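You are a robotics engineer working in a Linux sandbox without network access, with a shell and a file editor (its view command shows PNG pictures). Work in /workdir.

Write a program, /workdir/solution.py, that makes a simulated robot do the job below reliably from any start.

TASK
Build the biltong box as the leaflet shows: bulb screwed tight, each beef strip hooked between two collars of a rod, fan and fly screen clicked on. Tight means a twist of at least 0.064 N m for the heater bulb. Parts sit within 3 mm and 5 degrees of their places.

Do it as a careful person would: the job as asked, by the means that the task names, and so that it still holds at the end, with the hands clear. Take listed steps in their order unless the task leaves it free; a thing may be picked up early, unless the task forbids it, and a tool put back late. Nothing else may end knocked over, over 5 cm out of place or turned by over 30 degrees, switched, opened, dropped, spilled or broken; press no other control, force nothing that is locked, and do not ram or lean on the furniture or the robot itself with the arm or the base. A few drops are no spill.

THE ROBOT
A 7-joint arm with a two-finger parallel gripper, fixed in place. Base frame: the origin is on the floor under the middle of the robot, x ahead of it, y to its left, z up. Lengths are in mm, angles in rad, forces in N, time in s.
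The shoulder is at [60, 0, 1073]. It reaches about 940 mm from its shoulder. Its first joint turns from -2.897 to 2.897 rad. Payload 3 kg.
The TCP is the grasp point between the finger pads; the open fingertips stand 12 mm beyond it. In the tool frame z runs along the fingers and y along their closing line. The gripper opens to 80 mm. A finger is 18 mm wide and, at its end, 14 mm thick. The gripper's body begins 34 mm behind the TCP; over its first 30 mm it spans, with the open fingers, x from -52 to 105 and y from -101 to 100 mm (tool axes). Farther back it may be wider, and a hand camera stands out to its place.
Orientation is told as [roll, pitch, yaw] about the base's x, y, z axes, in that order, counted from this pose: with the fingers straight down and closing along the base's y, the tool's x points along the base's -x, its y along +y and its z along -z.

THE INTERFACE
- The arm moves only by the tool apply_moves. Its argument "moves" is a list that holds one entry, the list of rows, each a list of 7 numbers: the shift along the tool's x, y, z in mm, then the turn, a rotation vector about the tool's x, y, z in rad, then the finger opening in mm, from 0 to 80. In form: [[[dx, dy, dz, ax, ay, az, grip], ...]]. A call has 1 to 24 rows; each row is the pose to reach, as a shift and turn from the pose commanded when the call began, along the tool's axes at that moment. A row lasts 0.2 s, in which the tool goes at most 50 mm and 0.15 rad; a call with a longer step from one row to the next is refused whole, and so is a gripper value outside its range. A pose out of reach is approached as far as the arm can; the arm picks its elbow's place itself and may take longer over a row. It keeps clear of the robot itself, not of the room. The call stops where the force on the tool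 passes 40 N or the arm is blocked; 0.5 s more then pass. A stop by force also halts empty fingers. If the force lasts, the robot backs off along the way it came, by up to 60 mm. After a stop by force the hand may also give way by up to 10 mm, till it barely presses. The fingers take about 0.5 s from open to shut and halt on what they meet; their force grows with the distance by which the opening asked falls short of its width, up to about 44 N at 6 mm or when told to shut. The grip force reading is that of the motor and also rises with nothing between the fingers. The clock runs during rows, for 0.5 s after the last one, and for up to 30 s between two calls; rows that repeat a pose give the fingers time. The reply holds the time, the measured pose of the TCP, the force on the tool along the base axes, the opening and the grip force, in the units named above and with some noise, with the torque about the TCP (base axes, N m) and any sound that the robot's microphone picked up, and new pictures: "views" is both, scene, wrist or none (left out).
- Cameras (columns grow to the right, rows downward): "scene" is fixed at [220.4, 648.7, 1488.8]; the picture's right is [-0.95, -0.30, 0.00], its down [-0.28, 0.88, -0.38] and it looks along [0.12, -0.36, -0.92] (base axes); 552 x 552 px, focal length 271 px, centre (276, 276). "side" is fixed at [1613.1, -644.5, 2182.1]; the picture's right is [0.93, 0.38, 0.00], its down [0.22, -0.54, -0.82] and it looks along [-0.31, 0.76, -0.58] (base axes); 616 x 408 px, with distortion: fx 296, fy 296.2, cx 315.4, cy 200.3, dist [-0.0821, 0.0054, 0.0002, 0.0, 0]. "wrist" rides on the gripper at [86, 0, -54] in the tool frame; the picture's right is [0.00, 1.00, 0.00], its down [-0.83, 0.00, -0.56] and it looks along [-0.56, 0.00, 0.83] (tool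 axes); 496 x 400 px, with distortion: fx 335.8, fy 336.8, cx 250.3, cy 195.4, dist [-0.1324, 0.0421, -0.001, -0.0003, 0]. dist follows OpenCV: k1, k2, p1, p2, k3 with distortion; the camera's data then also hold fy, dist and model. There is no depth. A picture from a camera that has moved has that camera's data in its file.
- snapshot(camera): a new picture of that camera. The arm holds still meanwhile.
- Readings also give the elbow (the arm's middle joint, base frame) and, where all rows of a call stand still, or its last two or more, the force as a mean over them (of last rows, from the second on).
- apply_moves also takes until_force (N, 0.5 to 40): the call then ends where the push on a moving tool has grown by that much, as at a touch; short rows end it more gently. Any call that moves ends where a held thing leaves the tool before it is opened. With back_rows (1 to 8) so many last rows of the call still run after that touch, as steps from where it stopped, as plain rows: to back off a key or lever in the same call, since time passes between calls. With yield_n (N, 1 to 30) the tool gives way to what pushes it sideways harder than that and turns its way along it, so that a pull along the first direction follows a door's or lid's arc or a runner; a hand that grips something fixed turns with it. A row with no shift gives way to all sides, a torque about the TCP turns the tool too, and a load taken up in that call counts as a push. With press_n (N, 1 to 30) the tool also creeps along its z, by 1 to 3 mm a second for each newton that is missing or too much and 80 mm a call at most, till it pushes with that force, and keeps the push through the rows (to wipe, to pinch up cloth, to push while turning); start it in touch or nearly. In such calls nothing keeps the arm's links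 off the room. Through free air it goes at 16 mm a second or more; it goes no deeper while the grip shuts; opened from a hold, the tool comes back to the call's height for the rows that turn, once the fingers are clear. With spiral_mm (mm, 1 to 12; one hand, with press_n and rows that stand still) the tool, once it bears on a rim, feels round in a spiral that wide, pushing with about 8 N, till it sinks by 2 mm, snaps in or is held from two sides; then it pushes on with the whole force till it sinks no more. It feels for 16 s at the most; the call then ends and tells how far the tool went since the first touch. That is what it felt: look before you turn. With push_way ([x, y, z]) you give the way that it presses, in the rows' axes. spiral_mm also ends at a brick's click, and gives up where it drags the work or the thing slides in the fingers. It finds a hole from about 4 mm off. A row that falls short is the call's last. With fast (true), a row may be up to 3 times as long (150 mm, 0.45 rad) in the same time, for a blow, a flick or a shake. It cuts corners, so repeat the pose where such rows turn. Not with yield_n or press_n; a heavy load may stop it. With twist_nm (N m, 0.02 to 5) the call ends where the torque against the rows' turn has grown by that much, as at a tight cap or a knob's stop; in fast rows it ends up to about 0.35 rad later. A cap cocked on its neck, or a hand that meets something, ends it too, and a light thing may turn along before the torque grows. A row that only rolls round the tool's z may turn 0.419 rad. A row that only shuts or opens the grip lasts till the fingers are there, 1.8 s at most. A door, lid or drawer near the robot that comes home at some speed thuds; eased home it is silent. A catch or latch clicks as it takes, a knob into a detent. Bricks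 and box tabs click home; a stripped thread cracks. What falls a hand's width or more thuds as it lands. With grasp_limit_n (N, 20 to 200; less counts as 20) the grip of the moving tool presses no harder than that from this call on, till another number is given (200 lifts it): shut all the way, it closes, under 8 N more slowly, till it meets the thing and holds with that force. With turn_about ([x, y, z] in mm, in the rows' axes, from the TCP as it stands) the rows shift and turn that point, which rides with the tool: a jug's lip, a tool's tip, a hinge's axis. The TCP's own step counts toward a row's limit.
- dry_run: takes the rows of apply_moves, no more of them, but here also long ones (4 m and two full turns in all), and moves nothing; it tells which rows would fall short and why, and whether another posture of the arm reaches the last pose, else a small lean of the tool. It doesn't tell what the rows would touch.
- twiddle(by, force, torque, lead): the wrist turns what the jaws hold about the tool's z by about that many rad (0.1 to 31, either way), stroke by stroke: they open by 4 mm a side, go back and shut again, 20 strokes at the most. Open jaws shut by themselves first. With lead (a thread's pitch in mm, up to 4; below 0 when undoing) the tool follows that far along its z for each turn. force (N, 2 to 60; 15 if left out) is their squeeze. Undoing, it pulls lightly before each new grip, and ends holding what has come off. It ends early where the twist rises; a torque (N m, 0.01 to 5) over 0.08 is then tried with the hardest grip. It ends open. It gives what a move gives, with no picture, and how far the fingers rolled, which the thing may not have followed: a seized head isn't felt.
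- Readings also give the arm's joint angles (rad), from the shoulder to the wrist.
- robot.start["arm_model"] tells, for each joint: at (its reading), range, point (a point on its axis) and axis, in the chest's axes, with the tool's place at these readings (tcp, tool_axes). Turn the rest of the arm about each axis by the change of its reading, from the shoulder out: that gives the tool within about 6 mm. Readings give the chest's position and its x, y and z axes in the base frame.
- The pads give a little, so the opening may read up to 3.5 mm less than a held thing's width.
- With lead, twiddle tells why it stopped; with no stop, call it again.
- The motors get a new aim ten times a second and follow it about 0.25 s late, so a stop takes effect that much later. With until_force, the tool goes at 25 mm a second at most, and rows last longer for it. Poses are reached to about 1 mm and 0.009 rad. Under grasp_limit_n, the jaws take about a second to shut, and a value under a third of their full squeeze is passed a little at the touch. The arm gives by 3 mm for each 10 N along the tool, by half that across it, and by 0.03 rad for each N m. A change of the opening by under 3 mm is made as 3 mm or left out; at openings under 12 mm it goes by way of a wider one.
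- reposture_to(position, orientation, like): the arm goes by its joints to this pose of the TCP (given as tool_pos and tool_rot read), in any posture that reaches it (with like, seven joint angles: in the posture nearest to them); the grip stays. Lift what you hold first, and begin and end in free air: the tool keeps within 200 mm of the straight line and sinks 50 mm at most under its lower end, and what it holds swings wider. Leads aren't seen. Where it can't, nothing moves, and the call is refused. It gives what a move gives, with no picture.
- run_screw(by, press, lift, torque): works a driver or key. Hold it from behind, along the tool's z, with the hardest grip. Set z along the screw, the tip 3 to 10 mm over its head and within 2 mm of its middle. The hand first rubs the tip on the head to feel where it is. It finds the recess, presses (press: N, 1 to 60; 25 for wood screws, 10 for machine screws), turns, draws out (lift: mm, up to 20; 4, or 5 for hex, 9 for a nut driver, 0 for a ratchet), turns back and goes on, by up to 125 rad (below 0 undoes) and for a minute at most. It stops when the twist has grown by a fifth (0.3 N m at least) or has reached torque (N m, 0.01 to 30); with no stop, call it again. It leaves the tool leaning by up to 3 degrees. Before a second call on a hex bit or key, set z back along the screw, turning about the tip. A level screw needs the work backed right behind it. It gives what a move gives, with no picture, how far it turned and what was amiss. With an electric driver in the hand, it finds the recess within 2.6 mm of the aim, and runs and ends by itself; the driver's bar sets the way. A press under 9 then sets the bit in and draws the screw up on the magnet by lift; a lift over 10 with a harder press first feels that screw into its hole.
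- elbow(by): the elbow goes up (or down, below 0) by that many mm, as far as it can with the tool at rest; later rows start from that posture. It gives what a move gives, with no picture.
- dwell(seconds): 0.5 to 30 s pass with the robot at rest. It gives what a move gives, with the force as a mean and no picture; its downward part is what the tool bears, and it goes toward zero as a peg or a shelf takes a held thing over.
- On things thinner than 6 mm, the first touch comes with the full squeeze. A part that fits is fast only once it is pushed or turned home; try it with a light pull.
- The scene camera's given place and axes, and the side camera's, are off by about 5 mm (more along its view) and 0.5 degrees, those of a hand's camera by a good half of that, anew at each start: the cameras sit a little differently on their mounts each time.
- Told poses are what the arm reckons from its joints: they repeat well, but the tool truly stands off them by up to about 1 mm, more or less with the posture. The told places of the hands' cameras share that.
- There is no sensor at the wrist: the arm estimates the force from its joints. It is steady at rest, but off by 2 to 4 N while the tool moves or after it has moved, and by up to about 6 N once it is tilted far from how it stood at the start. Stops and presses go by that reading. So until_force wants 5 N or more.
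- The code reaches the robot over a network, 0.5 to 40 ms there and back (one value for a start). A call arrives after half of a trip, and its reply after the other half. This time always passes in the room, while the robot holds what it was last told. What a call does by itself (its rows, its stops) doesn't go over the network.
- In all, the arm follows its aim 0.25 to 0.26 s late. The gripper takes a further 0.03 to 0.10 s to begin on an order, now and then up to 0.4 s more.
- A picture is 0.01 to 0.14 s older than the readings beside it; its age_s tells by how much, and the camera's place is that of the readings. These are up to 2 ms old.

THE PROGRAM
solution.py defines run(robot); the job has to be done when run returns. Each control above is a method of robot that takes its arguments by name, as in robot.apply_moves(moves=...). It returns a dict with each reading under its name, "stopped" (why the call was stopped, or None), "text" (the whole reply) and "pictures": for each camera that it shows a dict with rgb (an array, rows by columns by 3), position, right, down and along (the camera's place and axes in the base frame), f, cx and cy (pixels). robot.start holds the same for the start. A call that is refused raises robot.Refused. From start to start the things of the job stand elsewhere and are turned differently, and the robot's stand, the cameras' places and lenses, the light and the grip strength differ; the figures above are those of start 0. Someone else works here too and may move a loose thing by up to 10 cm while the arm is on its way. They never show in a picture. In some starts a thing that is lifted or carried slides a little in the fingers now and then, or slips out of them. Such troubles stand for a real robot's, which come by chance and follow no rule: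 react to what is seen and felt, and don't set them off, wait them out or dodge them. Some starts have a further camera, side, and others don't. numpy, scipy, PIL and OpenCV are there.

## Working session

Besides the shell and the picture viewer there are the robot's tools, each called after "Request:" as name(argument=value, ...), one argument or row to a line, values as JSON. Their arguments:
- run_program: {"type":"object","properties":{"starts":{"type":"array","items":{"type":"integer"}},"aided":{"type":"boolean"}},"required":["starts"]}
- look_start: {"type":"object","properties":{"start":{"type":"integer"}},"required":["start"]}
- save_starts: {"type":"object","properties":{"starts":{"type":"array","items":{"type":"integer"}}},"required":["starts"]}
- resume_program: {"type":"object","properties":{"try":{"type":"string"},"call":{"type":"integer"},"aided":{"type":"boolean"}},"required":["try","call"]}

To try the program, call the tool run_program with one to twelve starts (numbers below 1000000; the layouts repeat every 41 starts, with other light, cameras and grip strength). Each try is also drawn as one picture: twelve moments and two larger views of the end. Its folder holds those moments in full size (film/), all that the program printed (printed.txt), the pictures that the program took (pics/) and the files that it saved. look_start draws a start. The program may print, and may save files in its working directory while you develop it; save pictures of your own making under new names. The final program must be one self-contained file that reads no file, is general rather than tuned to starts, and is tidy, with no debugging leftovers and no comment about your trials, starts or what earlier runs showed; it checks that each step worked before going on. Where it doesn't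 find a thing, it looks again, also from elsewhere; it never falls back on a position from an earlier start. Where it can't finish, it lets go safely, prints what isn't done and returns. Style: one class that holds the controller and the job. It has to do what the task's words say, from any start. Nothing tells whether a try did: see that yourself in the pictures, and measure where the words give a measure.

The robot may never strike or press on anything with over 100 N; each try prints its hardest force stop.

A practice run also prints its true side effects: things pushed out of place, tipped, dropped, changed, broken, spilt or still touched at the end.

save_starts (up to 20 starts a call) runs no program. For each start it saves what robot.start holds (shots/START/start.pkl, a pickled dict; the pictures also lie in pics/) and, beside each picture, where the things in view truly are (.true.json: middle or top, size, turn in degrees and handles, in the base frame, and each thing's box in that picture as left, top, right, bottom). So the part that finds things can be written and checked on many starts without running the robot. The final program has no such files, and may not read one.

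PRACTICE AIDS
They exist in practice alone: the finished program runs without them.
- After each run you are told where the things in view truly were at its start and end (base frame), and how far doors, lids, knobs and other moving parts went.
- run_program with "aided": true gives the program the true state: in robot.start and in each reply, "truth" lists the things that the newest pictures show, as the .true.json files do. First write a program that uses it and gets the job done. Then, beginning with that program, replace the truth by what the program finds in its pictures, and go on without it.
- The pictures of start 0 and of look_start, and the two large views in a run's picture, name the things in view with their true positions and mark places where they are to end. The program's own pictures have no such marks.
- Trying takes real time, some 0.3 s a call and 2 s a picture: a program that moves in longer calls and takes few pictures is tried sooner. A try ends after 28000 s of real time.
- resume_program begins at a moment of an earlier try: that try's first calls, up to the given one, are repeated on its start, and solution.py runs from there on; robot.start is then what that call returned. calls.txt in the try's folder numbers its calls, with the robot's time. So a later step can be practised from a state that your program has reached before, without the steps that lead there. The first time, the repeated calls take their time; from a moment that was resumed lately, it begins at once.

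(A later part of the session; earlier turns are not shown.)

Request:
run_program(
  starts=[7,11,13,14,15,16,17,18,19],
  aided=true,
)

```text
start 7: the program ran to its end; ended at 1379 s after 713 calls; force stops 0; side effects: none; picture: runs/036_start7/film.png
truly, at the start (base frame, mm): biltong box frame middle [424.0, 427.0, 852.0], turned -27.0 degrees; drip plate middle [554.0, 263.0, 749.0], turned 43.0 degrees; notched end panel middle [280.0, 682.0, 852.0], turned -48.0 degrees; notched end panel middle [309.0, 709.0, 852.0], turned -48.0 degrees; clear front panel middle [339.0, 735.0, 852.0], turned -48.0 degrees; white back panel middle [368.0, 762.0, 852.0], turned -48.0 degrees; hanging rod middle [261.0, 262.0, 758.0], turned -46.0 degrees; hanging rod middle [287.0, 287.0, 758.0], turned -46.0 degrees; hanging rod middle [313.0, 312.0, 758.0], turned -46.0 degrees; hooked beef strip middle [572.0, 119.0, 828.0], turned 45.0 degrees; hooked beef strip middle [598.0, 145.0, 828.0], turned 45.0 degrees; hooked beef strip middle [624.0, 172.0, 828.0], turned 45.0 degrees; hooked beef strip middle [650.0, 198.0, 828.0], turned 45.0 degrees; hooked beef strip middle [676.0, 224.0, 828.0], turned 45.0 degrees; hooked beef strip middle [702.0, 251.0, 828.0], turned 45.0 degrees; biltong box lid middle [110.0, 532.0, 754.0], turned -52.0 degrees
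truly, at the end (base frame, mm): biltong box frame middle [414.0, 444.0, 852.0], turned -27.0 degrees; notched end panel middle [328.0, 490.0, 864.0], turned -117.0 degrees; clear front panel middle [384.0, 384.0, 864.0], turned 153.0 degrees; white back panel middle [447.0, 507.0, 864.0], turned 153.0 degrees; biltong box lid middle [417.0, 445.0, 971.0], turned -27.0 degrees; small round fan middle [417.0, 445.0, 989.0], turned 45.0 degrees; teal fly screen middle [417.0, 445.0, 1000.0], turned -24.0 degrees; rod rest middle [292.0, 291.0, 750.0], turned -46.0 degrees; biltong box leaflet middle [711.0, 457.0, 873.0], turned -45.0 degrees; bulb stand middle [413.0, 174.0, 748.0], turned -46.0 degrees; panel rack middle [326.0, 724.0, 761.0], turned -48.0 degrees; hook stand middle [637.0, 185.0, 806.0], turned 45.0 degrees
the lid: the lid did not go into its seat
the lid: the lid slipped out of the fingers
DONE

start 11: the program ran to its end; ended at 1252 s after 681 calls; force stops 0; side effects: none; picture: runs/036_start11/film.png
truly, at the start (base frame, mm): biltong box frame middle [381.0, 485.0, 852.0], turned -47.0 degrees; drip plate middle [612.0, 386.0, 749.0], turned 36.0 degrees; notched end panel middle [274.0, 690.0, 852.0], turned -30.0 degrees; notched end panel middle [294.0, 724.0, 852.0], turned -30.0 degrees; clear front panel middle [314.0, 759.0, 852.0], turned -30.0 degrees; white back panel middle [333.0, 794.0, 852.0], turned -30.0 degrees; hanging rod middle [253.0, 336.0, 758.0], turned -48.0 degrees; hanging rod middle [280.0, 360.0, 758.0], turned -48.0 degrees; hanging rod middle [306.0, 384.0, 758.0], turned -48.0 degrees; hooked beef strip middle [598.0, 182.0, 828.0], turned 48.0 degrees; hooked beef strip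 middle [623.0, 210.0, 828.0], turned 48.0 degrees; hooked beef strip middle [647.0, 238.0, 828.0], turned 48.0 degrees; hooked beef strip middle [672.0, 265.0, 828.0], turned 48.0 degrees; hooked beef strip middle [697.0, 293.0, 828.0], turned 48.0 degrees; hooked beef strip middle [722.0, 320.0, 828.0], turned 48.0 degrees; biltong box lid middle [103.0, 560.0, 754.0], turned -51.0 degrees
truly, at the end (base frame, mm): biltong box frame middle [380.0, 486.0, 852.0], turned -47.0 degrees; notched end panel middle [449.0, 414.0, 864.0], turned -137.0 degrees; notched end panel middle [314.0, 559.0, 864.0], turned -137.0 degrees; clear front panel middle [331.0, 440.0, 864.0], turned -47.0 degrees; white back panel middle [432.0, 533.0, 864.0], turned -47.0 degrees; biltong box lid middle [381.0, 487.0, 971.0], turned -47.0 degrees; small round fan middle [381.0, 487.0, 989.0], turned 0.0 degrees; teal fly screen middle [381.0, 487.0, 1000.0], turned -37.0 degrees; rod rest middle [250.0, 332.0, 750.0], turned -48.0 degrees; panel rack middle [286.0, 705.0, 761.0], turned -46.0 degrees; biltong box leaflet middle [716.0, 611.0, 873.0], turned -49.0 degrees; bulb stand middle [460.0, 197.0, 748.0], turned -25.0 degrees
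the drip plate: the plate slipped out of the fingers
strip 3: the hook did not catch
DONE

start 13: the program ran to its end; ended at 1234 s after 655 calls; force stops 0; side effects: none; picture: runs/036_start13/film.png
truly, at the start (base frame, mm): biltong box frame middle [629.0, 59.0, 852.0], turned -91.0 degrees; drip plate middle [589.0, -137.0, 749.0], turned 174.0 degrees; notched end panel middle [664.0, 303.0, 852.0], turned -73.0 degrees; notched end panel middle [702.0, 315.0, 852.0], turned -73.0 degrees; clear front panel middle [740.0, 326.0, 852.0], turned -73.0 degrees; white back panel middle [778.0, 338.0, 852.0], turned -73.0 degrees; hanging rod middle [367.0, 77.0, 758.0], turned -96.0 degrees; hanging rod middle [403.0, 73.0, 758.0], turned -96.0 degrees; hanging rod middle [439.0, 69.0, 758.0], turned -96.0 degrees; hooked beef strip middle [486.0, -267.0, 828.0], turned -9.0 degrees; hooked beef strip middle [523.0, -273.0, 828.0], turned -9.0 degrees; hooked beef strip middle [559.0, -279.0, 828.0], turned -9.0 degrees; hooked beef strip middle [596.0, -284.0, 828.0], turned -9.0 degrees; hooked beef strip middle [632.0, -290.0, 828.0], turned -9.0 degrees; hooked beef strip middle [669.0, -295.0, 828.0], turned -9.0 degrees; biltong box lid middle [490.0, 340.0, 754.0], turned -89.0 degrees
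truly, at the end (base frame, mm): biltong box frame middle [627.0, 66.0, 852.0], turned -92.0 degrees; drip plate middle [629.0, 66.0, 823.0], turned -92.0 degrees; notched end panel middle [626.0, -32.0, 864.0], turned 178.0 degrees; notched end panel middle [631.0, 165.0, 864.0], turned 178.0 degrees; clear front panel middle [559.0, 68.0, 864.0], turned -92.0 degrees; white back panel middle [697.0, 64.0, 864.0], turned -92.0 degrees; hooked beef strip middle [627.0, 25.0, 895.0], turned 88.0 degrees; hooked beef strip middle [591.0, 26.0, 895.0], turned 88.0 degrees; hooked beef strip middle [594.0, 112.0, 895.0], turned 88.0 degrees; biltong box lid middle [628.0, 68.0, 971.0], turned -92.0 degrees; small round fan middle [628.0, 68.0, 989.0], turned -14.0 degrees; teal fly screen middle [628.0, 68.0, 1000.0], turned -45.0 degrees; biltong box leaflet middle [870.0, -36.0, 873.0], turned -89.0 degrees; rod rest middle [401.0, 73.0, 750.0], turned -96.0 degrees; panel rack middle [723.0, 321.0, 761.0], turned -73.0 degrees; bulb stand middle [459.0, -176.0, 748.0], turned -79.0 degrees
DONE

start 14: the program ran to its end; ended at 629 s after 267 calls; force stops 0; side effects: none; picture: runs/036_start14/film.png
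truly, at the start (base frame, mm): biltong box frame middle [552.0, -44.0, 852.0], turned 10.0 degrees; drip plate middle [539.0, -236.0, 749.0], turned 20.0 degrees; notched end panel middle [672.0, 211.0, 852.0], turned -100.0 degrees; notched end panel middle [711.0, 204.0, 852.0], turned -100.0 degrees; clear front panel middle [751.0, 196.0, 852.0], turned -100.0 degrees; white back panel middle [790.0, 189.0, 852.0], turned -100.0 degrees; hanging rod middle [314.0, -70.0, 758.0], turned -80.0 degrees; hanging rod middle [350.0, -64.0, 758.0], turned -80.0 degrees; hanging rod middle [385.0, -58.0, 758.0], turned -80.0 degrees; hooked beef strip middle [469.0, -399.0, 828.0], turned 2.0 degrees; hooked beef strip middle [506.0, -397.0, 828.0], turned 2.0 degrees; hooked beef strip middle [543.0, -396.0, 828.0], turned 2.0 degrees; hooked beef strip middle [580.0, -395.0, 828.0], turned 2.0 degrees; hooked beef strip middle [617.0, -393.0, 828.0], turned 2.0 degrees; hooked beef strip middle [654.0, -392.0, 828.0], turned 2.0 degrees; biltong box lid middle [428.0, 229.0, 754.0], turned -119.0 degrees
truly, at the end (base frame, mm): biltong box frame middle [552.0, -44.0, 852.0], turned 9.0 degrees; drip plate middle [552.0, -42.0, 823.0], turned 10.0 degrees; notched end panel middle [650.0, -25.0, 864.0], turned 99.0 degrees; notched end panel middle [455.0, -58.0, 864.0], turned 99.0 degrees; clear front panel middle [751.0, 196.0, 852.0], turned -101.0 degrees; white back panel middle [541.0, 26.0, 864.0], turned -171.0 degrees; hanging rod middle [314.0, -70.0, 758.0], turned -80.0 degrees; hanging rod middle [350.0, -64.0, 758.0], turned -80.0 degrees; hanging rod middle [385.0, -58.0, 758.0], turned -80.0 degrees; hooked beef strip middle [469.0, -399.0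, 828.0], turned 2.0 degrees; hooked beef strip middle [506.0, -397.0, 828.0], turned 2.0 degrees; hooked beef strip middle [543.0, -396.0, 828.0], turned 2.0 degrees; hooked beef strip middle [580.0, -395.0, 828.0], turned 2.0 degrees; hooked beef strip middle [617.0, -393.0, 828.0], turned 2.0 degrees; hooked beef strip middle [654.0, -392.0, 828.0], turned 2.0 degrees; biltong box lid middle [428.0, 229.0, 754.0], turned -119.0 degrees
rod 1: the arm was held up: it fell short
rod 1: the arm was held up: it fell short
rod 1: the arm was held up: it fell short
rod 1: the arm was held up: it fell short
rod 1: the arm was held up: it fell short
GAVE UP rod0

start 15: the program ran to its end; ended at 949 s after 471 calls; force stops 0; side effects: none; picture: runs/036_start15/film.png
truly, at the start (base frame, mm): biltong box frame middle [468.0, 434.0, 852.0], turned 155.0 degrees; drip plate middle [619.0, 265.0, 749.0], turned 45.0 degrees; notched end panel middle [360.0, 673.0, 852.0], turned -44.0 degrees; notched end panel middle [388.0, 702.0, 852.0], turned -44.0 degrees; clear front panel middle [416.0, 731.0, 852.0], turned -44.0 degrees; white back panel middle [443.0, 759.0, 852.0], turned -44.0 degrees; hanging rod middle [292.0, 287.0, 758.0], turned -37.0 degrees; hanging rod middle [314.0, 316.0, 758.0], turned -37.0 degrees; hanging rod middle [336.0, 345.0, 758.0], turned -37.0 degrees; hooked beef strip middle [646.0, 135.0, 828.0], turned 42.0 degrees; hooked beef strip middle [673.0, 160.0, 828.0], turned 42.0 degrees; hooked beef strip middle [701.0, 185.0, 828.0], turned 42.0 degrees; hooked beef strip middle [728.0, 209.0, 828.0], turned 42.0 degrees; hooked beef strip middle [756.0, 234.0, 828.0], turned 42.0 degrees; hooked beef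 strip middle [783.0, 259.0, 828.0], turned 42.0 degrees; biltong box lid middle [192.0, 590.0, 754.0], turned -72.0 degrees
truly, at the end (base frame, mm): biltong box frame middle [461.0, 459.0, 852.0], turned 154.0 degrees; drip plate middle [462.0, 458.0, 823.0], turned -26.0 degrees; notched end panel middle [372.0, 501.0, 864.0], turned -116.0 degrees; notched end panel middle [550.0, 414.0, 864.0], turned -116.0 degrees; clear front panel middle [392.0, 707.0, 852.0], turned -67.0 degrees; white back panel middle [431.0, 395.0, 864.0], turned 154.0 degrees; hanging rod middle [444.0, 425.0, 932.0], turned -26.0 degrees; hanging rod middle [460.0, 457.0, 932.0], turned 154.0 degrees; hanging rod middle [476.0, 490.0, 932.0], turned 154.0 degrees; hooked beef strip middle [408.0, 443.0, 895.0], turned -26.0 degrees; hooked beef strip middle [483.0, 406.0, 895.0], turned -26.0 degrees; hooked beef strip middle [690.0, 198.0, 812.0], turned 43.0 degrees; hooked beef strip middle [728.0, 209.0, 828.0], turned 42.0 degrees; hooked beef strip middle [756.0, 234.0, 828.0], turned 42.0 degrees; hooked beef strip middle [784.0, 258.0, 828.0], turned 42.0 degrees; biltong box lid middle [192.0, 590.0, 754.0], turned -72.0 degrees
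strip 3: the hook slipped out of the fingers
strip 3: the strip was not at its place
strip 3: the strip was not at its place
strip 3: the strip was not at its place
strip 3: the strip was not at its place
GAVE UP strip2

start 16: the program ran to its end; ended at 602 s after 272 calls; force stops 0; side effects: none; picture: runs/036_start16/film.png
truly, at the start (base frame, mm): biltong box frame middle [462.0, 359.0, 852.0], turned 148.0 degrees; drip plate middle [627.0, 205.0, 749.0], turned 52.0 degrees; notched end panel middle [282.0, 558.0, 852.0], turned -50.0 degrees; notched end panel middle [312.0, 584.0, 852.0], turned -50.0 degrees; clear front panel middle [343.0, 610.0, 852.0], turned -50.0 degrees; white back panel middle [374.0, 635.0, 852.0], turned -50.0 degrees; hanging rod middle [322.0, 191.0, 758.0], turned -47.0 degrees; hanging rod middle [348.0, 216.0, 758.0], turned -47.0 degrees; hanging rod middle [374.0, 241.0, 758.0], turned -47.0 degrees; hooked beef strip middle [652.0, 55.0, 828.0], turned 43.0 degrees; hooked beef strip middle [679.0, 80.0, 828.0], turned 43.0 degrees; hooked beef strip middle [705.0, 106.0, 828.0], turned 43.0 degrees; hooked beef strip middle [732.0, 131.0, 828.0], turned 43.0 degrees; hooked beef strip middle [759.0, 156.0, 828.0], turned 43.0 degrees; hooked beef strip middle [786.0, 182.0, 828.0], turned 43.0 degrees; biltong box lid middle [170.0, 473.0, 754.0], turned 139.0 degrees
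truly, at the end (base frame, mm): biltong box frame middle [461.0, 359.0, 852.0], turned 148.0 degrees; drip plate middle [460.0, 358.0, 823.0], turned 148.0 degrees; notched end panel middle [376.0, 410.0, 864.0], turned -122.0 degrees; notched end panel middle [544.0, 305.0, 864.0], turned -122.0 degrees; clear front panel middle [343.0, 610.0, 852.0], turned -50.0 degrees; white back panel middle [423.0, 299.0, 864.0], turned 148.0 degrees; hanging rod middle [291.0, 162.0, 758.0], turned -47.0 degrees; hanging rod middle [318.0, 187.0, 758.0], turned -47.0 degrees; hanging rod middle [344.0, 212.0, 758.0], turned -47.0 degrees; hooked beef strip middle [652.0, 55.0, 828.0], turned 43.0 degrees; hooked beef strip middle [679.0, 80.0, 828.0], turned 43.0 degrees; hooked beef strip middle [705.0, 106.0, 828.0], turned 43.0 degrees; hooked beef strip middle [732.0, 131.0, 828.0], turned 43.0 degrees; hooked beef strip middle [759.0, 156.0, 828.0], turned 43.0 degrees; hooked beef strip middle [786.0, 182.0, 828.0], turned 43.0 degrees; biltong box lid middle [170.0, 473.0, 754.0], turned 139.0 degrees
rod 1: the arm was held up: it fell short
rod 1: the arm was held up: it fell short
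rod 1: the arm was held up: it fell short
rod 1: the arm was held up: it fell short
rod 1: the arm was held up: it fell short
GAVE UP rod0

start 17: the program ran to its end; ended at 1294 s after 696 calls; force stops 0; side effects: none; picture: runs/036_start17/film.png
truly, at the start (base frame, mm): biltong box frame middle [485.0, 482.0, 852.0], turned -40.0 degrees; drip plate middle [637.0, 324.0, 749.0], turned 47.0 degrees; notched end panel middle [351.0, 663.0, 852.0], turned -40.0 degrees; notched end panel middle [377.0, 694.0, 852.0], turned -40.0 degrees; clear front panel middle [402.0, 725.0, 852.0], turned -40.0 degrees; white back panel middle [428.0, 755.0, 852.0], turned -40.0 degrees; hanging rod middle [336.0, 324.0, 758.0], turned -39.0 degrees; hanging rod middle [359.0, 352.0, 758.0], turned -39.0 degrees; hanging rod middle [381.0, 380.0, 758.0], turned -39.0 degrees; hooked beef strip middle [671.0, 160.0, 828.0], turned 42.0 degrees; hooked beef strip middle [699.0, 185.0, 828.0], turned 42.0 degrees; hooked beef strip middle [727.0, 209.0, 828.0], turned 42.0 degrees; hooked beef strip middle [754.0, 234.0, 828.0], turned 42.0 degrees; hooked beef strip middle [782.0, 259.0, 828.0], turned 42.0 degrees; hooked beef strip middle [809.0, 283.0, 828.0], turned 42.0 degrees; biltong box lid middle [144.0, 620.0, 754.0], turned -149.0 degrees
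truly, at the end (base frame, mm): biltong box frame middle [485.0, 482.0, 852.0], turned -40.0 degrees; drip plate middle [487.0, 483.0, 823.0], turned -40.0 degrees; notched end panel middle [563.0, 420.0, 864.0], turned -130.0 degrees; notched end panel middle [411.0, 546.0, 864.0], turned -130.0 degrees; clear front panel middle [443.0, 429.0, 864.0], turned 140.0 degrees; white back panel middle [531.0, 536.0, 864.0], turned 140.0 degrees; hanging rod middle [509.0, 511.0, 932.0], turned -40.0 degrees; hanging rod middle [464.0, 455.0, 932.0], turned 140.0 degrees; hooked beef strip middle [455.0, 510.0, 895.0], turned 140.0 degrees; hooked beef strip middle [497.0, 428.0, 895.0], turned 140.0 degrees; hooked beef strip middle [431.0, 482.0, 895.0], turned 140.0 degrees; biltong box lid middle [487.0, 482.0, 971.0], turned 140.0 degrees; small round fan middle [487.0, 482.0, 989.0], turned -38.0 degrees; teal fly screen middle [487.0, 482.0, 1000.0], turned -44.0 degrees; rod rest middle [359.0, 353.0, 750.0], turned -39.0 degrees; biltong box leaflet middle [773.0, 532.0, 873.0], turned -44.0 degrees
finding the parts: the camera could not be calibrated on the frame
finding the parts: the camera could not be calibrated on the frame
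DONE

start 18: the program ran to its end; ended at 1373 s after 549 calls; force stops 0; side effects: none; picture: runs/036_start18/film.png
truly, at the start (base frame, mm): biltong box frame middle [434.0, 557.0, 852.0], turned -130.0 degrees; drip plate middle [584.0, 423.0, 749.0], turned -127.0 degrees; notched end panel middle [323.0, 775.0, 852.0], turned -46.0 degrees; notched end panel middle [352.0, 803.0, 852.0], turned -46.0 degrees; clear front panel middle [380.0, 831.0, 852.0], turned -46.0 degrees; white back panel middle [409.0, 858.0, 852.0], turned -46.0 degrees; hanging rod middle [242.0, 404.0, 758.0], turned -37.0 degrees; hanging rod middle [264.0, 432.0, 758.0], turned -37.0 degrees; hanging rod middle [286.0, 461.0, 758.0], turned -37.0 degrees; hooked beef strip middle [584.0, 244.0, 828.0], turned 44.0 degrees; hooked beef strip middle [611.0, 269.0, 828.0], turned 44.0 degrees; hooked beef strip middle [637.0, 295.0, 828.0], turned 44.0 degrees; hooked beef strip middle [664.0, 321.0, 828.0], turned 44.0 degrees; hooked beef strip middle [690.0, 347.0, 828.0], turned 44.0 degrees; hooked beef strip middle [716.0, 373.0, 828.0], turned 44.0 degrees; biltong box lid middle [142.0, 746.0, 754.0], turned -56.0 degrees
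truly, at the end (base frame, mm): biltong box frame middle [418.0, 536.0, 852.0], turned -129.0 degrees; drip plate middle [419.0, 535.0, 823.0], turned 51.0 degrees; notched end panel middle [357.0, 459.0, 864.0], turned -39.0 degrees; notched end panel middle [482.0, 612.0, 864.0], turned -39.0 degrees; clear front panel middle [354.0, 796.0, 852.0], turned -62.0 degrees; white back panel middle [485.0, 867.0, 748.0], turned -152.0 degrees; hanging rod middle [242.0, 404.0, 758.0], turned -37.0 degrees; hanging rod middle [264.0, 432.0, 758.0], turned -37.0 degrees; hanging rod middle [286.0, 461.0, 758.0], turned -37.0 degrees; biltong box lid middle [142.0, 746.0, 754.0], turned -56.0 degrees; small round fan middle [474.0, 343.0, 755.0], turned -44.0 degrees; teal fly screen middle [457.0, 224.0, 746.0], turned -35.0 degrees; panel rack middle [338.0, 787.0, 761.0], turned -62.0 degrees; wing nut middle [212.0, 947.0, 750.0], turned 135.0 degrees; wing nut middle [255.0, 990.0, 750.0], turned 135.0 degrees; biltong box leaflet middle [731.0, 615.0, 873.0], turned -49.0 degrees
the drip plate: the plate did not go into its seat
the drip plate: the plate slipped out of the fingers
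the back panel: the white panel did not come to the bottom of its grooves
the back panel: the white panel did not enter its grooves
the back panel: the white panel did not enter its grooves
the back panel: the white panel was not found
the back panel: the white panel was not found
GAVE UP panel2

start 19: the program ran to its end; ended at 1101 s after 614 calls; force stops 0; side effects: none; picture: runs/036_start19/film.png
truly, at the start (base frame, mm): biltong box frame middle [597.0, 50.0, 852.0], turned -91.0 degrees; drip plate middle [608.0, -162.0, 749.0], turned -1.0 degrees; notched end panel middle [600.0, 299.0, 852.0], turned -92.0 degrees; notched end panel middle [640.0, 298.0, 852.0], turned -92.0 degrees; clear front panel middle [680.0, 296.0, 852.0], turned -92.0 degrees; white back panel middle [720.0, 294.0, 852.0], turned -92.0 degrees; hanging rod middle [346.0, 34.0, 758.0], turned -92.0 degrees; hanging rod middle [382.0, 33.0, 758.0], turned -92.0 degrees; hanging rod middle [418.0, 32.0, 758.0], turned -92.0 degrees; hooked beef strip middle [508.0, -284.0, 828.0], turned 0.0 degrees; hooked beef strip middle [545.0, -283.0, 828.0], turned 0.0 degrees; hooked beef strip middle [582.0, -283.0, 828.0], turned 0.0 degrees; hooked beef strip middle [619.0, -283.0, 828.0], turned 0.0 degrees; hooked beef strip middle [656.0, -283.0, 828.0], turned 0.0 degrees; hooked beef strip middle [693.0, -283.0, 828.0], turned 0.0 degrees; biltong box lid middle [440.0, 349.0, 754.0], turned -90.0 degrees
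truly, at the end (base frame, mm): biltong box frame middle [597.0, 51.0, 852.0], turned -91.0 degrees; drip plate middle [599.0, 52.0, 823.0], turned 89.0 degrees; notched end panel middle [597.0, -48.0, 864.0], turned 179.0 degrees; notched end panel middle [600.0, 150.0, 864.0], turned 179.0 degrees; clear front panel middle [529.0, 52.0, 864.0], turned -91.0 degrees; white back panel middle [667.0, 50.0, 864.0], turned -91.0 degrees; hanging rod middle [563.0, 52.0, 932.0], turned -91.0 degrees; hooked beef strip middle [635.0, 9.0, 895.0], turned 89.0 degrees; hooked beef strip middle [599.0, 9.0, 895.0], turned 89.0 degrees; hooked beef strip middle [563.0, 10.0, 895.0], turned 89.0 degrees; hooked beef strip middle [564.0, 95.0, 895.0], turned 89.0 degrees; biltong box lid middle [599.0, 52.0, 971.0], turned -91.0 degrees; small round fan middle [599.0, 52.0, 989.0], turned 138.0 degrees; teal fly screen middle [599.0, 52.0, 1000.0], turned -173.0 degrees; rod rest middle [383.0, 33.0, 750.0], turned -92.0 degrees; biltong box leaflet middle [907.0, -20.0, 873.0], turned -88.0 degrees
DONE
```

```bash
cd /workdir; ./S 036 7,11,13,15 | cut -c1-420
```

```text
== 036_start7
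  survey@42 cal0.82 red[0.22, 0.6]
  bulb@67 <43 p12 ELBOW [0.454, 0.173, 0.805, 1.731, -0.126, 1.295, 0.084]> c1 g18 seat6.0 sits0.95(-0,-0,-1)p17
  tight@136 tw0.175 tw0.035 tw0.017 sits0.97(-0,-0,-1)p19
  plate@202 <137 p19 ELBOW [0.501, 0.134, 0.374, 1.728, -0.054, 1.29, 0.04]> SHOVE frame 39.14[-21.0, 10.5, 0.0]-0.00 c20 tw0.017 tw0.017 tw0.017 sits0.95(-0,-0,-1)p22 c20 g32 seat-0.1 g33 seat6.7 seat-1.0 sits0.74(-0,-0,1)p28
  reach@202 
  panel0@226 c3 g33 bottom-0.0 sits0.58(0,0,0)p32
  panel1@250 c3 g33 bottom0.1 sits0.61(0,0,-0)p36
  panel2@275 c20 g32 bottom0.1 sits0.55(-0,0,0)p40
  rod0@300 <276 p40 ELBOW [0.447, 0.147, 0.599, 1.733, -0.08, 1.292, 0.054]> c2 g32 seat-0.2 sits0.78(-0,1,-1)p44
  rod1@324 c2 g32 seat-0.6 sits0.81(0,1,-2)p48
  rod2@348 c8 g33 seat-0.7 sits0.71(-0,-0,-2)p52
  strip0@377 c22 g22 HELD(0.54,0.61,0.58,2.59)p56 hung0.7 sits0.5(-0,0,0)p57
  strip1@407 c22 g21 HELD(0.21,0.51,0.52,3.79)p60 hung-0.4 sits0.62(-0,1,1)p62
  strip2@437 c4 g23 hung0.3 sits0.53(-1,0,1)p67
  strip3@467 c3 g22 HELD(0.28,0.57,0.7,2.58)p70 hung-0.6 sits0.64(0,0,0)p72
  strip4@497 c3 g22 HELD(0.24,0.57,0.6,2.65)p75 hung-0.4 sits0.43(-0,0,0)p77
  strip5@527 c3 g22 hung0.5 sits0.64(-1,0,1)p82
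  panel3@552 c5 g33 bottom0.1 sits0.76(-0,0,0)p86
  lid@636 c2 <561 p88 missed lid 0.0> c2 c2 g32 seat7.6 seat7.3 seat7.3 seat7.4 <593 p93 TROUBLE the lid the lid did not go into its seat> <603 p94 ELBOW [0.831, 0.148, 0.611, 1.733, -0.094, 1.29, 0.065]> c2 g32 <615 p96 NOTE stopped in row 5: the held thing left the tool; the commanded pose is now the measured one> <615 p96 TROUBLE the lid the lid slipped out of the fingers> c2 g32 HELD(0.29,0.44,4.13,1.9)p99 seat0.
  fan@658 c1 g32 seat1.0 sits0.75(1,-1,1)p104
  fanclick@675 touch1.4 <674 p105 NOTE None heard: snap> pushed0.1/22N
  screen@697 c0 g33 seat0.3 sits0.89(-0,0,1)p109
  screenclick@712 touch0.7 <711 p110 NOTE None heard: snap> pushed-0.5/16N
== 036_start11
  survey@42 cal0.86 red[0.29, 0.63]
  bulb@67 <43 p12 ELBOW [0.819, 0.141, 0.541, 1.731, -0.077, 1.292, 0.052]> c0 g18 seat-0.7 sits1.0(0,0,-0)p17
  tight@136 tw0.314 tw0.035 tw0.035 sits0.95(-0,0,-1)p19
  plate@186 c13 g26 <146 p21 NOTE stopped in row 4: the held thing left the tool; the commanded pose is now the measured one> <146 p21 TROUBLE the drip plate the plate slipped out of the fingers> c12 g25 HELD(0.1,1.0,7.05,0.32)p24 seat-1.1 g26 HELD(0.32,0.97,4.83,0.19)p27 seat-1.5 sits0.74(1,1,1)p28
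  reach@188 <187 p28 ELBOW [0.531, 0.133, 0.468, 1.738, -0.066, 1.283, 0.045]>
  panel0@224 SHOVE rack 47.5[0.0, -42.0, 0.0]-16.00 c7 c3 g26 bottom0.0 sits0.51(-0,-0,0)p34
  panel1@248 c4 g26 bottom0.1 sits0.6(1,-0,-1)p38
  panel2@272 c6 g25 bottom0.1 sits0.77(-0,-0,1)p42
  rod0@297 <273 p42 ELBOW [0.56, 0.129, 0.408, 1.738, -0.054, 1.283, 0.035]> c2 g26 SHOVE cradle 31.45[-0.0, 42.0, 0.0]-0.00 seat-0.3 sits0.75(0,0,-2)p46
  rod1@319 c2 g26 HELD(0.54,0.67,2.81,2.11)p48 seat-0.7 sits0.76(0,0,-2)p50
  rod2@341 c5 g25 HELD(0.57,0.69,3.02,1.99)p53 seat-0.5 sits0.65(-1,1,-2)p54
  strip0@371 c22 g25 HELD(0.34,0.68,3.07,0.18)p57 hung0.4 sits0.52(1,1,0)p59
  strip1@401 c21 g25 hung-0.2 sits0.62(1,1,1)p64
  strip2@470 c3 g25 <425 p68 hook on [ 0.   0.  11.5] yaw 0.00 z [0.0, 0.0, 1.0] z 226.6 F [ 0.4 -1.9  4.3] T [0.18 0.07 0.0> hung11.9 <429 p68 TROUBLE strip 3 the hook did not catch> HELD(0.33,0.64,5.18,0.7)p69 hung0.4 c3 g26 hung-0.0 sits0.44(-0,1,-0)p74
  strip3@500 c3 g25 hung-0.1 sits0.65(0,1,0)p79
  strip4@530 c3 g26 HELD(0.61,0.61,-1.08,2.44)p83 hung0.2 sits0.66(1,1,0)p84
  strip5@560 c2 g26 hung0.0 sits0.61(0,0,1)p89
  panel3@584 c6 g26 bottom0.3 sits0.76(-0,0,0)p93
  lid@604 c1 g26 seat0.8 sits0.82(0,0,-0)p97
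  fan@626 c6 g25 HELD(0.2,1.0,4.46,0.95)p99 seat1.2 sits0.77(1,0,0)p101
  fanclick@642 touch1.7 <641 p102 NOTE None heard: snap> pushed0.4/20N
  screen@664 c7 g26 seat0.4 sits0.88(-0,0,1)p106
  screenclick@680 touch0.8 <679 p107 NOTE None heard: snap> pushed-0.5/20N
== 036_start13
  survey@42 cal0.85 red[0.2, 0.63]
  bulb@67 <43 p12 ELBOW [-0.241, 0.162, 0.73, 1.731, -0.112, 1.292, 0.079]> c1 g18 seat6.0 sits1.0(-0,-0,-0)p17
  tight@136 tw0.314 tw0.035 tw0.017 sits0.95(-0,1,-0)p19
  plate@198 SHOVE frame 29.09[-10.5, 0.0, 0.0]-0.00 c23 tw0.0 tw0.017 tw0.017 sits1.0(-0,0,-0)p22 c20 g32 seat-0.2 g33 seat-0.5 sits0.82(0,1,-0)p28
  reach@198 
  panel0@222 c3 g32 bottom0.0 sits0.46(0,-0,-1)p32
  panel1@246 c4 g32 bottom0.2 sits0.54(1,-0,-1)p36
  panel2@270 c6 g32 bottom0.1 sits0.75(0,-0,0)p40
  rod0@294 <271 p40 ELBOW [-0.312, 0.131, 0.419, 1.738, -0.056, 1.281, 0.038]> c4 g32 seat-0.3 sits0.81(0,0,-1)p44
  rod1@316 c2 g33 seat0.2 sits0.81(1,1,-1)p48
  rod2@338 c2 g32 seat-0.1 sits0.67(1,1,-1)p52
  strip0@368 c22 g22 hung0.4 sits0.49(-0,1,0)p57
  strip1@398 c21 g22 hung0.1 sits0.69(1,2,1)p62
  strip2@428 c3 g20 hung-0.2 sits0.51(1,2,0)p67
  strip3@458 c3 g22 HELD(0.37,0.68,2.9,-0.21)p70 hung0.6 sits0.72(1,2,1)p72
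  strip4@488 c3 g22 hung0.3 sits0.59(0,2,1)p77
  strip5@518 c2 g21 hung0.2 sits0.48(0,1,0)p82
  panel3@542 c6 g33 bottom0.0 sits0.76(-0,-0,0)p86
  lid@579 c1 <551 p88 missed lid 0.0> c1 c1 g32 seat1.1 sits0.8(1,0,-0)p94
  fan@601 c2 g32 seat1.4 sits0.73(0,1,0)p98
  fanclick@616 touch1.9 <615 p99 NOTE None heard: snap> pushed0.7/18N
  screen@638 c0 g33 seat0.7 sits0.89(0,1,1)p103
  screenclick@654 touch1.2 <653 p104 NOTE None heard: snap> pushed-0.2/20N
== 036_start15
  survey@42 cal0.89 red[0.59, 0.27]
  bulb@67 <43 p12 ELBOW [0.522, 0.152, 0.667, 1.733, -0.101, 1.29, 0.068]> c0 g19 seat0.1 sits1.0(-0,-0,-1)p17
  tight@136 tw0.314 tw0.035 tw0.017 sits0.97(-0,0,-1)p19
  plate@199 <137 p19 ELBOW [0.466, 0.133, 0.353, 1.73, -0.044, 1.288, 0.033]> SHOVE frame 33.72[21.0, -21.0, 0.0]0.00 c19 tw0.035 tw0.0 tw0.017 sits0.97(-0,-0,-1)p22 c15 g33 seat0.1 g33 seat-1.2 sits0.79(0,-0,1)p28
  reach@199 
  panel0@235 SHOVE rack 52.68[-10.5, -31.5, 0.0]-24.00 c7 c3 g32 bottom0.3 sits0.58(0,-0,-0)p34
  panel1@259 c3 g32 bottom0.2 sits0.61(0,-0,-0)p38
  panel2@284 c11 g33 bottom0.3 sits0.75(0,0,1)p42
  rod0@307 c2 g33 SHOVE cradle 30.95[0.0, 42.0, 0.0]-4.00 seat-0.4 sits0.83(0,0,-1)p46
  rod1@331 c2 g32 HELD(0.64,0.63,-1.68,0.19)p48 seat-0.4 sits0.84(0,-0,-1)p50
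  rod2@355 c2 g33 seat-0.4 sits0.81(1,-0,-1)p54
  strip0@386 <356 p54 ELBOW [0.393, 0.14, 0.496, 1.73, -0.068, 1.292, 0.045]> c22 g22 hung0.2 sits0.51(0,1,0)p59
  strip1@415 c21 g22 hung0.4 sits0.65(0,2,1)p64
  ... c3 g21 <429 p66 NOTE stopped in row 5: the held thing left the tool; the commanded pose is now the measured one> <429 p66 TROUBLE strip 3 the hook slipped out of the fingers> <439 p69 TROUBLE strip 3 the strip was not at its place> <449 p72 TROUBLE strip 3 the strip was not at its place> <459 p75 TROUBLE strip 3 the strip was not at its place> <469 p78 TROUBLE strip 3 the strip was not at its place> <470 p78 GA
```

```bash
cd /workdir; ./S 036 14,16,17,18,19 | cut -c1-600
```

```text
== 036_start14
  survey@40 cal0.86 red[0.56, 0.3]
  bulb@63 c1 g18 seat-0.0 sits0.97(-0,0,-0)p17
  tight@132 tw0.175 tw0.035 tw0.035 sits1.0(-0,1,-0)p19
  plate@171 c8 g31 seat0.1 g32 seat-0.0 sits0.8(0,-0,0)p26
  reach@171 
  panel0@196 c5 g32 bottom0.2 sits0.57(0,-0,-1)p30
  panel1@221 c5 g31 bottom0.2 sits0.57(1,-0,-1)p34
  panel2@245 c4 g31 bottom0.5 sits0.75(0,-0,1)p38
  ... c10 <246 p38 TROUBLE rod 1 the arm was held up: it fell short> <248 p38 ELBOW [-1.848, -1.223, 1.234, 1.634, 1.182, 1.868, -0.672]> c10 <250 p38 TROUBLE rod 1 the arm was held up: it fell short> <252 p38 ELBOW [1.552, -0.485, -1.714, 1.71, -0.492, 1.386, 0.326]> c10 <255 p38 TROUBLE rod 1 the arm was held up: it fell short> <257 p38 ELBOW [1.583, -0.421, -1.775, 1.714, -0.426, 1.363, 0.279]> c10 <260 p38 TROUBLE rod 1 the arm was held up: it fell short> <262 p38 ELBOW [1.574, -0.428, -1.765, 1.716, -0.431, 1.361, 0.286]> c10 <265 p38 TROUBLE rod 1 the arm was held up: it fell short> <266
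== 036_start16
  survey@42 cal0.88 red[0.62, 0.24]
  bulb@65 c0 g18 seat-0.9 sits0.97(-0,-0,-1)p17
  tight@134 tw0.314 tw0.035 tw0.017 sits0.95(-0,-0,-1)p19
  plate@173 c13 g29 seat-1.1 g29 seat-2.2 sits0.76(0,0,1)p26
  reach@173 
  panel0@197 c3 g29 bottom-0.3 sits0.58(1,0,-1)p30
  panel1@221 c4 g29 bottom0.1 sits0.56(1,0,-1)p34
  panel2@246 c6 g29 bottom1.4 sits0.75(-0,-0,1)p38
  ... <247 p38 ELBOW [0.101, 0.154, 0.667, 1.731, -0.103, 1.29, 0.068]> c2 g28 SHOVE cradle 33.46[0.0, 42.0, 0.0]0.00 <257 p39 TROUBLE rod 1 the arm was held up: it fell short> <264 p39 TROUBLE rod 1 the arm was held up: it fell short> <266 p39 TROUBLE rod 1 the arm was held up: it fell short> <268 p39 TROUBLE rod 1 the arm was held up: it fell short> <270 p39 TROUBLE rod 1 the arm was held up: it fell short> <271 p39 GAVE UP>
== 036_start17
  survey@83 cal0.45 <22 p6 TROUBLE finding the parts the camera could not be calibrated on the frame> cal0.46 <45 p13 TROUBLE finding the parts the camera could not be calibrated on the frame> cal0.85 red[0.25, 0.61]
  bulb@106 c0 g19 seat-0.2 sits1.0(-0,-0,-0)p30
  tight@177 <107 p30 ELBOW [1.126, 0.124, -0.278, 1.74, 0.035, 1.279, -0.028]> tw0.314 tw0.035 tw0.035 sits0.97(-0,-0,-0)p32
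  plate@220 <178 p32 ELBOW [0.553, 0.127, 0.297, 1.735, -0.045, 1.285, 0.03]> c14 <188 p34 missed plate 0.0> c17 c10 g40 seat-0.6 sits0.84(1,0,-0)p41
  reach@220 
  panel0@256 SHOVE rack 53.98[-0.0, -42.0, 0.0]-20.00 c7 c3 g39 bottom-0.1 sits0.48(-0,0,0)p47
  panel1@280 c3 g40 bottom-0.3 sits0.54(-0,0,0)p51
  panel2@305 c7 g39 bottom-0.1 sits0.75(0,-0,1)p55
  rod0@327 c2 g40 seat0.0 sits0.77(-0,-0,-1)p59
  rod1@349 c2 g40 seat-0.3 sits0.8(0,-0,-1)p63
  rod2@393 c23 <354 p64 missed rod stopped in row 14: the force on the tool changed by as much as was asked; the comman> c23 <361 p65 missed rod stopped in row 14: the force on the tool changed by as much as was asked; the comman> c29 <368 p66 missed rod stopped in row 16: the force on the tool changed by as much as was asked; the comman> c29 g40 seat-0.3 sits0.71(1,-0,-2)p70
  strip0@422 c22 g23 HELD(0.45,0.47,-0.25,2.36)p73 HELD(0.45,0.47,-0.27,2.52)p74 hung0.1 sits0.57(-1,1,1)p75
  strip1@452 c22 g22 hung0.1 sits0.67(-0,2,1)p80
  strip2@482 c3 g22 hung0.5 sits0.56(-0,1,-0)p85
  strip3@512 c3 g21 hung0.1 sits0.7(-0,1,0)p90
  strip4@542 c3 g22 hung0.7 sits0.45(-0,1,0)p95
  strip5@572 c8 g23 hung0.0 sits0.7(-0,2,1)p100
  panel3@597 c7 g40 bottom-0.3 sits0.7(-0,0,0)p104
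  lid@617 c1 g39 seat0.8 sits0.74(0,0,0)p108
  fan@639 c0 g39 seat1.3 sits0.7(0,-1,1)p112
  fanclick@655 touch2.1 <654 p113 NOTE None heard: snap> pushed0.6/16N
  screen@677 c1 g40 HELD(0.25,0.73,3.11,-0.31)p115 seat-0.1 sits0.9(-0,-0,1)p117
  screenclick@695 touch1.4 <694 p118 NOTE None heard: snap> pushed-0.1/21N
== 036_start18
  survey@61 <1 p-1 ELBOW [0.672, 0.342, 1.286, 1.726, -0.342, 1.33, 0.227]> cal0.83 red[0.24, 0.67]
  bulb@84 c0 g18 seat0.1 sits0.92(-0,0,-0)p23
  tight@155 <85 p23 ELBOW [1.182, 0.12, -0.192, 1.742, 0.024, 1.276, -0.016]> tw0.314 tw0.035 tw0.035 sits0.9(-0,-1,-0)p25
  plate@247 <156 p25 ELBOW [0.499, 0.134, 0.473, 1.738, -0.063, 1.279, 0.044]> c9 g32 seat-0.2 g31 seat6.6 seat6.5 seat6.6 seat6.4 <200 p31 TROUBLE the drip plate the plate did not go into its seat> <210 p32 ELBOW [1.004, 0.134, 0.471, 1.737, -0.068, 1.285, 0.047]> c20 g31 <222 p34 NOTE stopped in row 3: the held thing left the tool; the commanded pose is now the measured one> <222 p34 TROUBLE the drip plate the plate slipped out of the fingers> c19 g32 seat-0.8 sits0.89(-0,0,0)p39
  reach@256 SHOVE frame 26.36[32.09, 0.49, 0.0]-0.05 c4
  panel0@292 SHOVE rack 159.05[0.0, -42.0, 0.0]-16.00 SHOVE rack 159.05[0.0, -42.0, 0.0]-16.00 c15 c5 g31 bottom0.2 sits0.56(0,0,-1)p46
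  panel1@340 SHOVE rack 137.0[-1.75, -2.92, -0.15]-0.56 SHOVE rack 137.0[-1.75, -2.92, -0.15]-0.56 c18 SHOVE rack 136.74[-1.5, -2.03, -0.08]-0.57 SHOVE rack 136.74[-1.5, -2.03, -0.08]-0.57 c10 c13 g32 bottom0.1 sits0.62(1,-0,-0)p54
  ... <341 p54 ELBOW [0.723, 0.122, 0.201, 1.735, -0.023, 1.286, 0.014]> c62 g32 mouth-10.7 down89.9 down89.3 down88.1 bottom87.0 <369 p57 TROUBLE the back panel the white panel did not come to the bottom of its grooves> bottom-8.0 c63 g32 mouth0.4 mouth0.1 mouth0.3 mouth0.3 mouth0.3 mouth0.3 <419 p60 TROUBLE the back panel the white panel did not enter its grooves> mouth3.4 mouth1.2 mouth0.7 mouth0.7 mouth0.6 mouth0.6 c62 g31 mouth0.4 mouth0.1 mouth0.1 mouth0.1 mouth-0.1 mouth-0.2 <483 p63 TROUBLE the back panel the white panel did not enter its grooves> mouth-0.1 mouth2.1 mouth1.9 mouth1.9 m
== 036_start19
  survey@39 <1 p-1 ELBOW [-0.01, 0.143, -0.599, 1.74, 0.084, 1.281, -0.054]> cal0.81 red[0.22, 0.6]
  bulb@62 c0 g18 HELD(0.44,0.49,1.61,-0.71)p15 seat-1.1 sits0.92(-0,1,-0)p16
  tight@131 tw0.314 tw0.035 tw0.0 sits0.97(-0,0,-1)p18
  plate@170 c13 g28 seat-0.7 g29 seat-1.1 sits0.84(-0,0,-0)p25
  reach@170 
  panel0@194 c3 g29 bottom-0.6 sits0.43(-0,0,0)p29
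  panel1@218 c3 g28 bottom-0.8 sits0.54(0,-0,-1)p33
  panel2@242 c6 g28 bottom-0.7 sits0.76(-0,-0,1)p37
  rod0@266 <243 p37 ELBOW [-0.279, 0.127, 0.374, 1.738, -0.049, 1.279, 0.033]> c8 g28 seat-1.1 sits0.72(0,-1,-2)p41
  rod1@288 c2 g29 HELD(0.48,0.49,1.63,2.02)p43 HELD(0.47,0.46,-1.91,0.9)p44 seat-0.8 sits0.75(0,-0,-2)p45
  rod2@310 c2 g29 seat-0.9 sits0.67(0,-1,-2)p49
  strip0@340 c22 g20 hung-0.3 sits0.52(-0,1,0)p54
  strip1@370 c22 g20 hung-0.7 sits0.67(0,1,0)p59
  strip2@400 c3 g23 hung-0.6 sits0.52(-0,0,-0)p64
  strip3@430 c3 g20 hung-0.6 sits0.6(-1,1,1)p69
  strip4@460 c3 g22 hung-0.2 sits0.5(-0,0,1)p74
  strip5@490 c3 g23 hung-0.6 sits0.61(-0,1,1)p79
  panel3@514 c5 g28 bottom-0.7 sits0.74(-0,-0,0)p83
  lid@536 <515 p83 ELBOW [-0.295, 0.134, 0.456, 1.735, -0.059, 1.283, 0.042]> c1 g29 seat0.3 sits0.75(0,-0,-1)p87
  fan@558 c1 g29 seat0.5 sits0.75(1,1,-0)p91
  fanclick@574 touch1.0 <573 p92 NOTE None heard: snap> pushed-0.3/18N
  screen@596 c11 g28 seat0.0 sits0.9(0,1,0)p96
  screenclick@613 touch0.2 <612 p97 NOTE None heard: snap> pushed-1.0/20N
```

```bash
cd /workdir; grep -n -A12 "DUMP panel2" runs/036_start14/log.txt | cut -c1-220; sed -n '244,252p' runs/036_start14/calls.txt | cut -c1-400; echo; grep -n -A16 "DUMP panel2" runs/036_start16/log.txt | cut -c1-220;  sed -n '254,262p' runs/036_start16/calls.txt | cut -c1-400
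```

```text
139:[245 p38] DUMP panel2
140-[245 p38] chose rod 10.21 [ 0.   0.  22.6] yaw 180.00 z [-0.2079, 0.0, -0.9781]
141-[246 p38] TROUBLE rod 1 the arm was held up: it fell short
142-[248 p38] ELBOW [-1.848, -1.223, 1.234, 1.634, 1.182, 1.868, -0.672]
143-[249 p38] chose rod 10.21 [ 0.   0.  22.6] yaw 180.00 z [-0.2079, 0.0, -0.9781]
144-[250 p38] TROUBLE rod 1 the arm was held up: it fell short
145-[252 p38] ELBOW [1.552, -0.485, -1.714, 1.71, -0.492, 1.386, 0.326]
146-[253 p38] chose rod 10.21 [ 0.   0.  22.6] yaw 180.00 z [-0.2079, 0.0, -0.9781]
147-[255 p38] TROUBLE rod 1 the arm was held up: it fell short
148-[257 p38] ELBOW [1.583, -0.421, -1.775, 1.714, -0.426, 1.363, 0.279]
149-[258 p38] chose rod 10.21 [ 0.   0.  22.6] yaw 180.00 z [-0.2079, 0.0, -0.9781]
150-[260 p38] TROUBLE rod 1 the arm was held up: it fell short
151-[262 p38] ELBOW [1.574, -0.428, -1.765, 1.716, -0.431, 1.361, 0.286]
244 547.9 s apply_moves
245 547.9 s snapshot
246 555.5 s apply_moves
247 558.6 s apply_moves
248 562.3 s apply_moves
249 566.4 s reposture_to
250 571.9 s apply_moves
251 574.1 s apply_moves
252 578.8 s apply_moves

130:[246 p38] DUMP panel2
131-[247 p38] ELBOW [0.101, 0.154, 0.667, 1.731, -0.103, 1.29, 0.068]
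132-[248 p38] chose rod 2.18 [ 0.   0.  22.6] yaw -0.00 z [0.0, 0.0, -1.0]
133-[251 p39] rod 0.83 [322.73 191.2  740.  ] yaw 132.74 z [0.0, 0.0, 1.0]
134-[254 p39] took rod z 22.0 F [0.2 1.6 0.8] T [-0.21 -0.04  0.08] op 10.7 28.7 q3 -0.02  
135-[254 p39] shove cradle 33.46 [ 0. 42.  0.] yaw 0.00 z [0.0, 0.0, 1.0]
136-[255 p39] shoved z 22.4 F [2.2 2.3 0.5] T [-0.39  0.23  0.15] op 10.7 29.3 q3 -0.1  
137-[257 p39] TROUBLE rod 1 the arm was held up: it fell short
138-[264 p39] TROUBLE rod 1 the arm was held up: it fell short
139-[266 p39] TROUBLE rod 1 the arm was held up: it fell short
140-[268 p39] TROUBLE rod 1 the arm was held up: it fell short
141-[270 p39] TROUBLE rod 1 the arm was held up: it fell short
142-[271 p39] GAVE UP
254 567.1 s apply_moves
255 578.2 s apply_moves
256 582.2 s apply_moves
257 584.4 s apply_moves
258 585.1 s apply_moves
259 585.9 s apply_moves
260 590.5 s apply_moves
261 591.7 s apply_moves
262 592.8 s apply_moves
```

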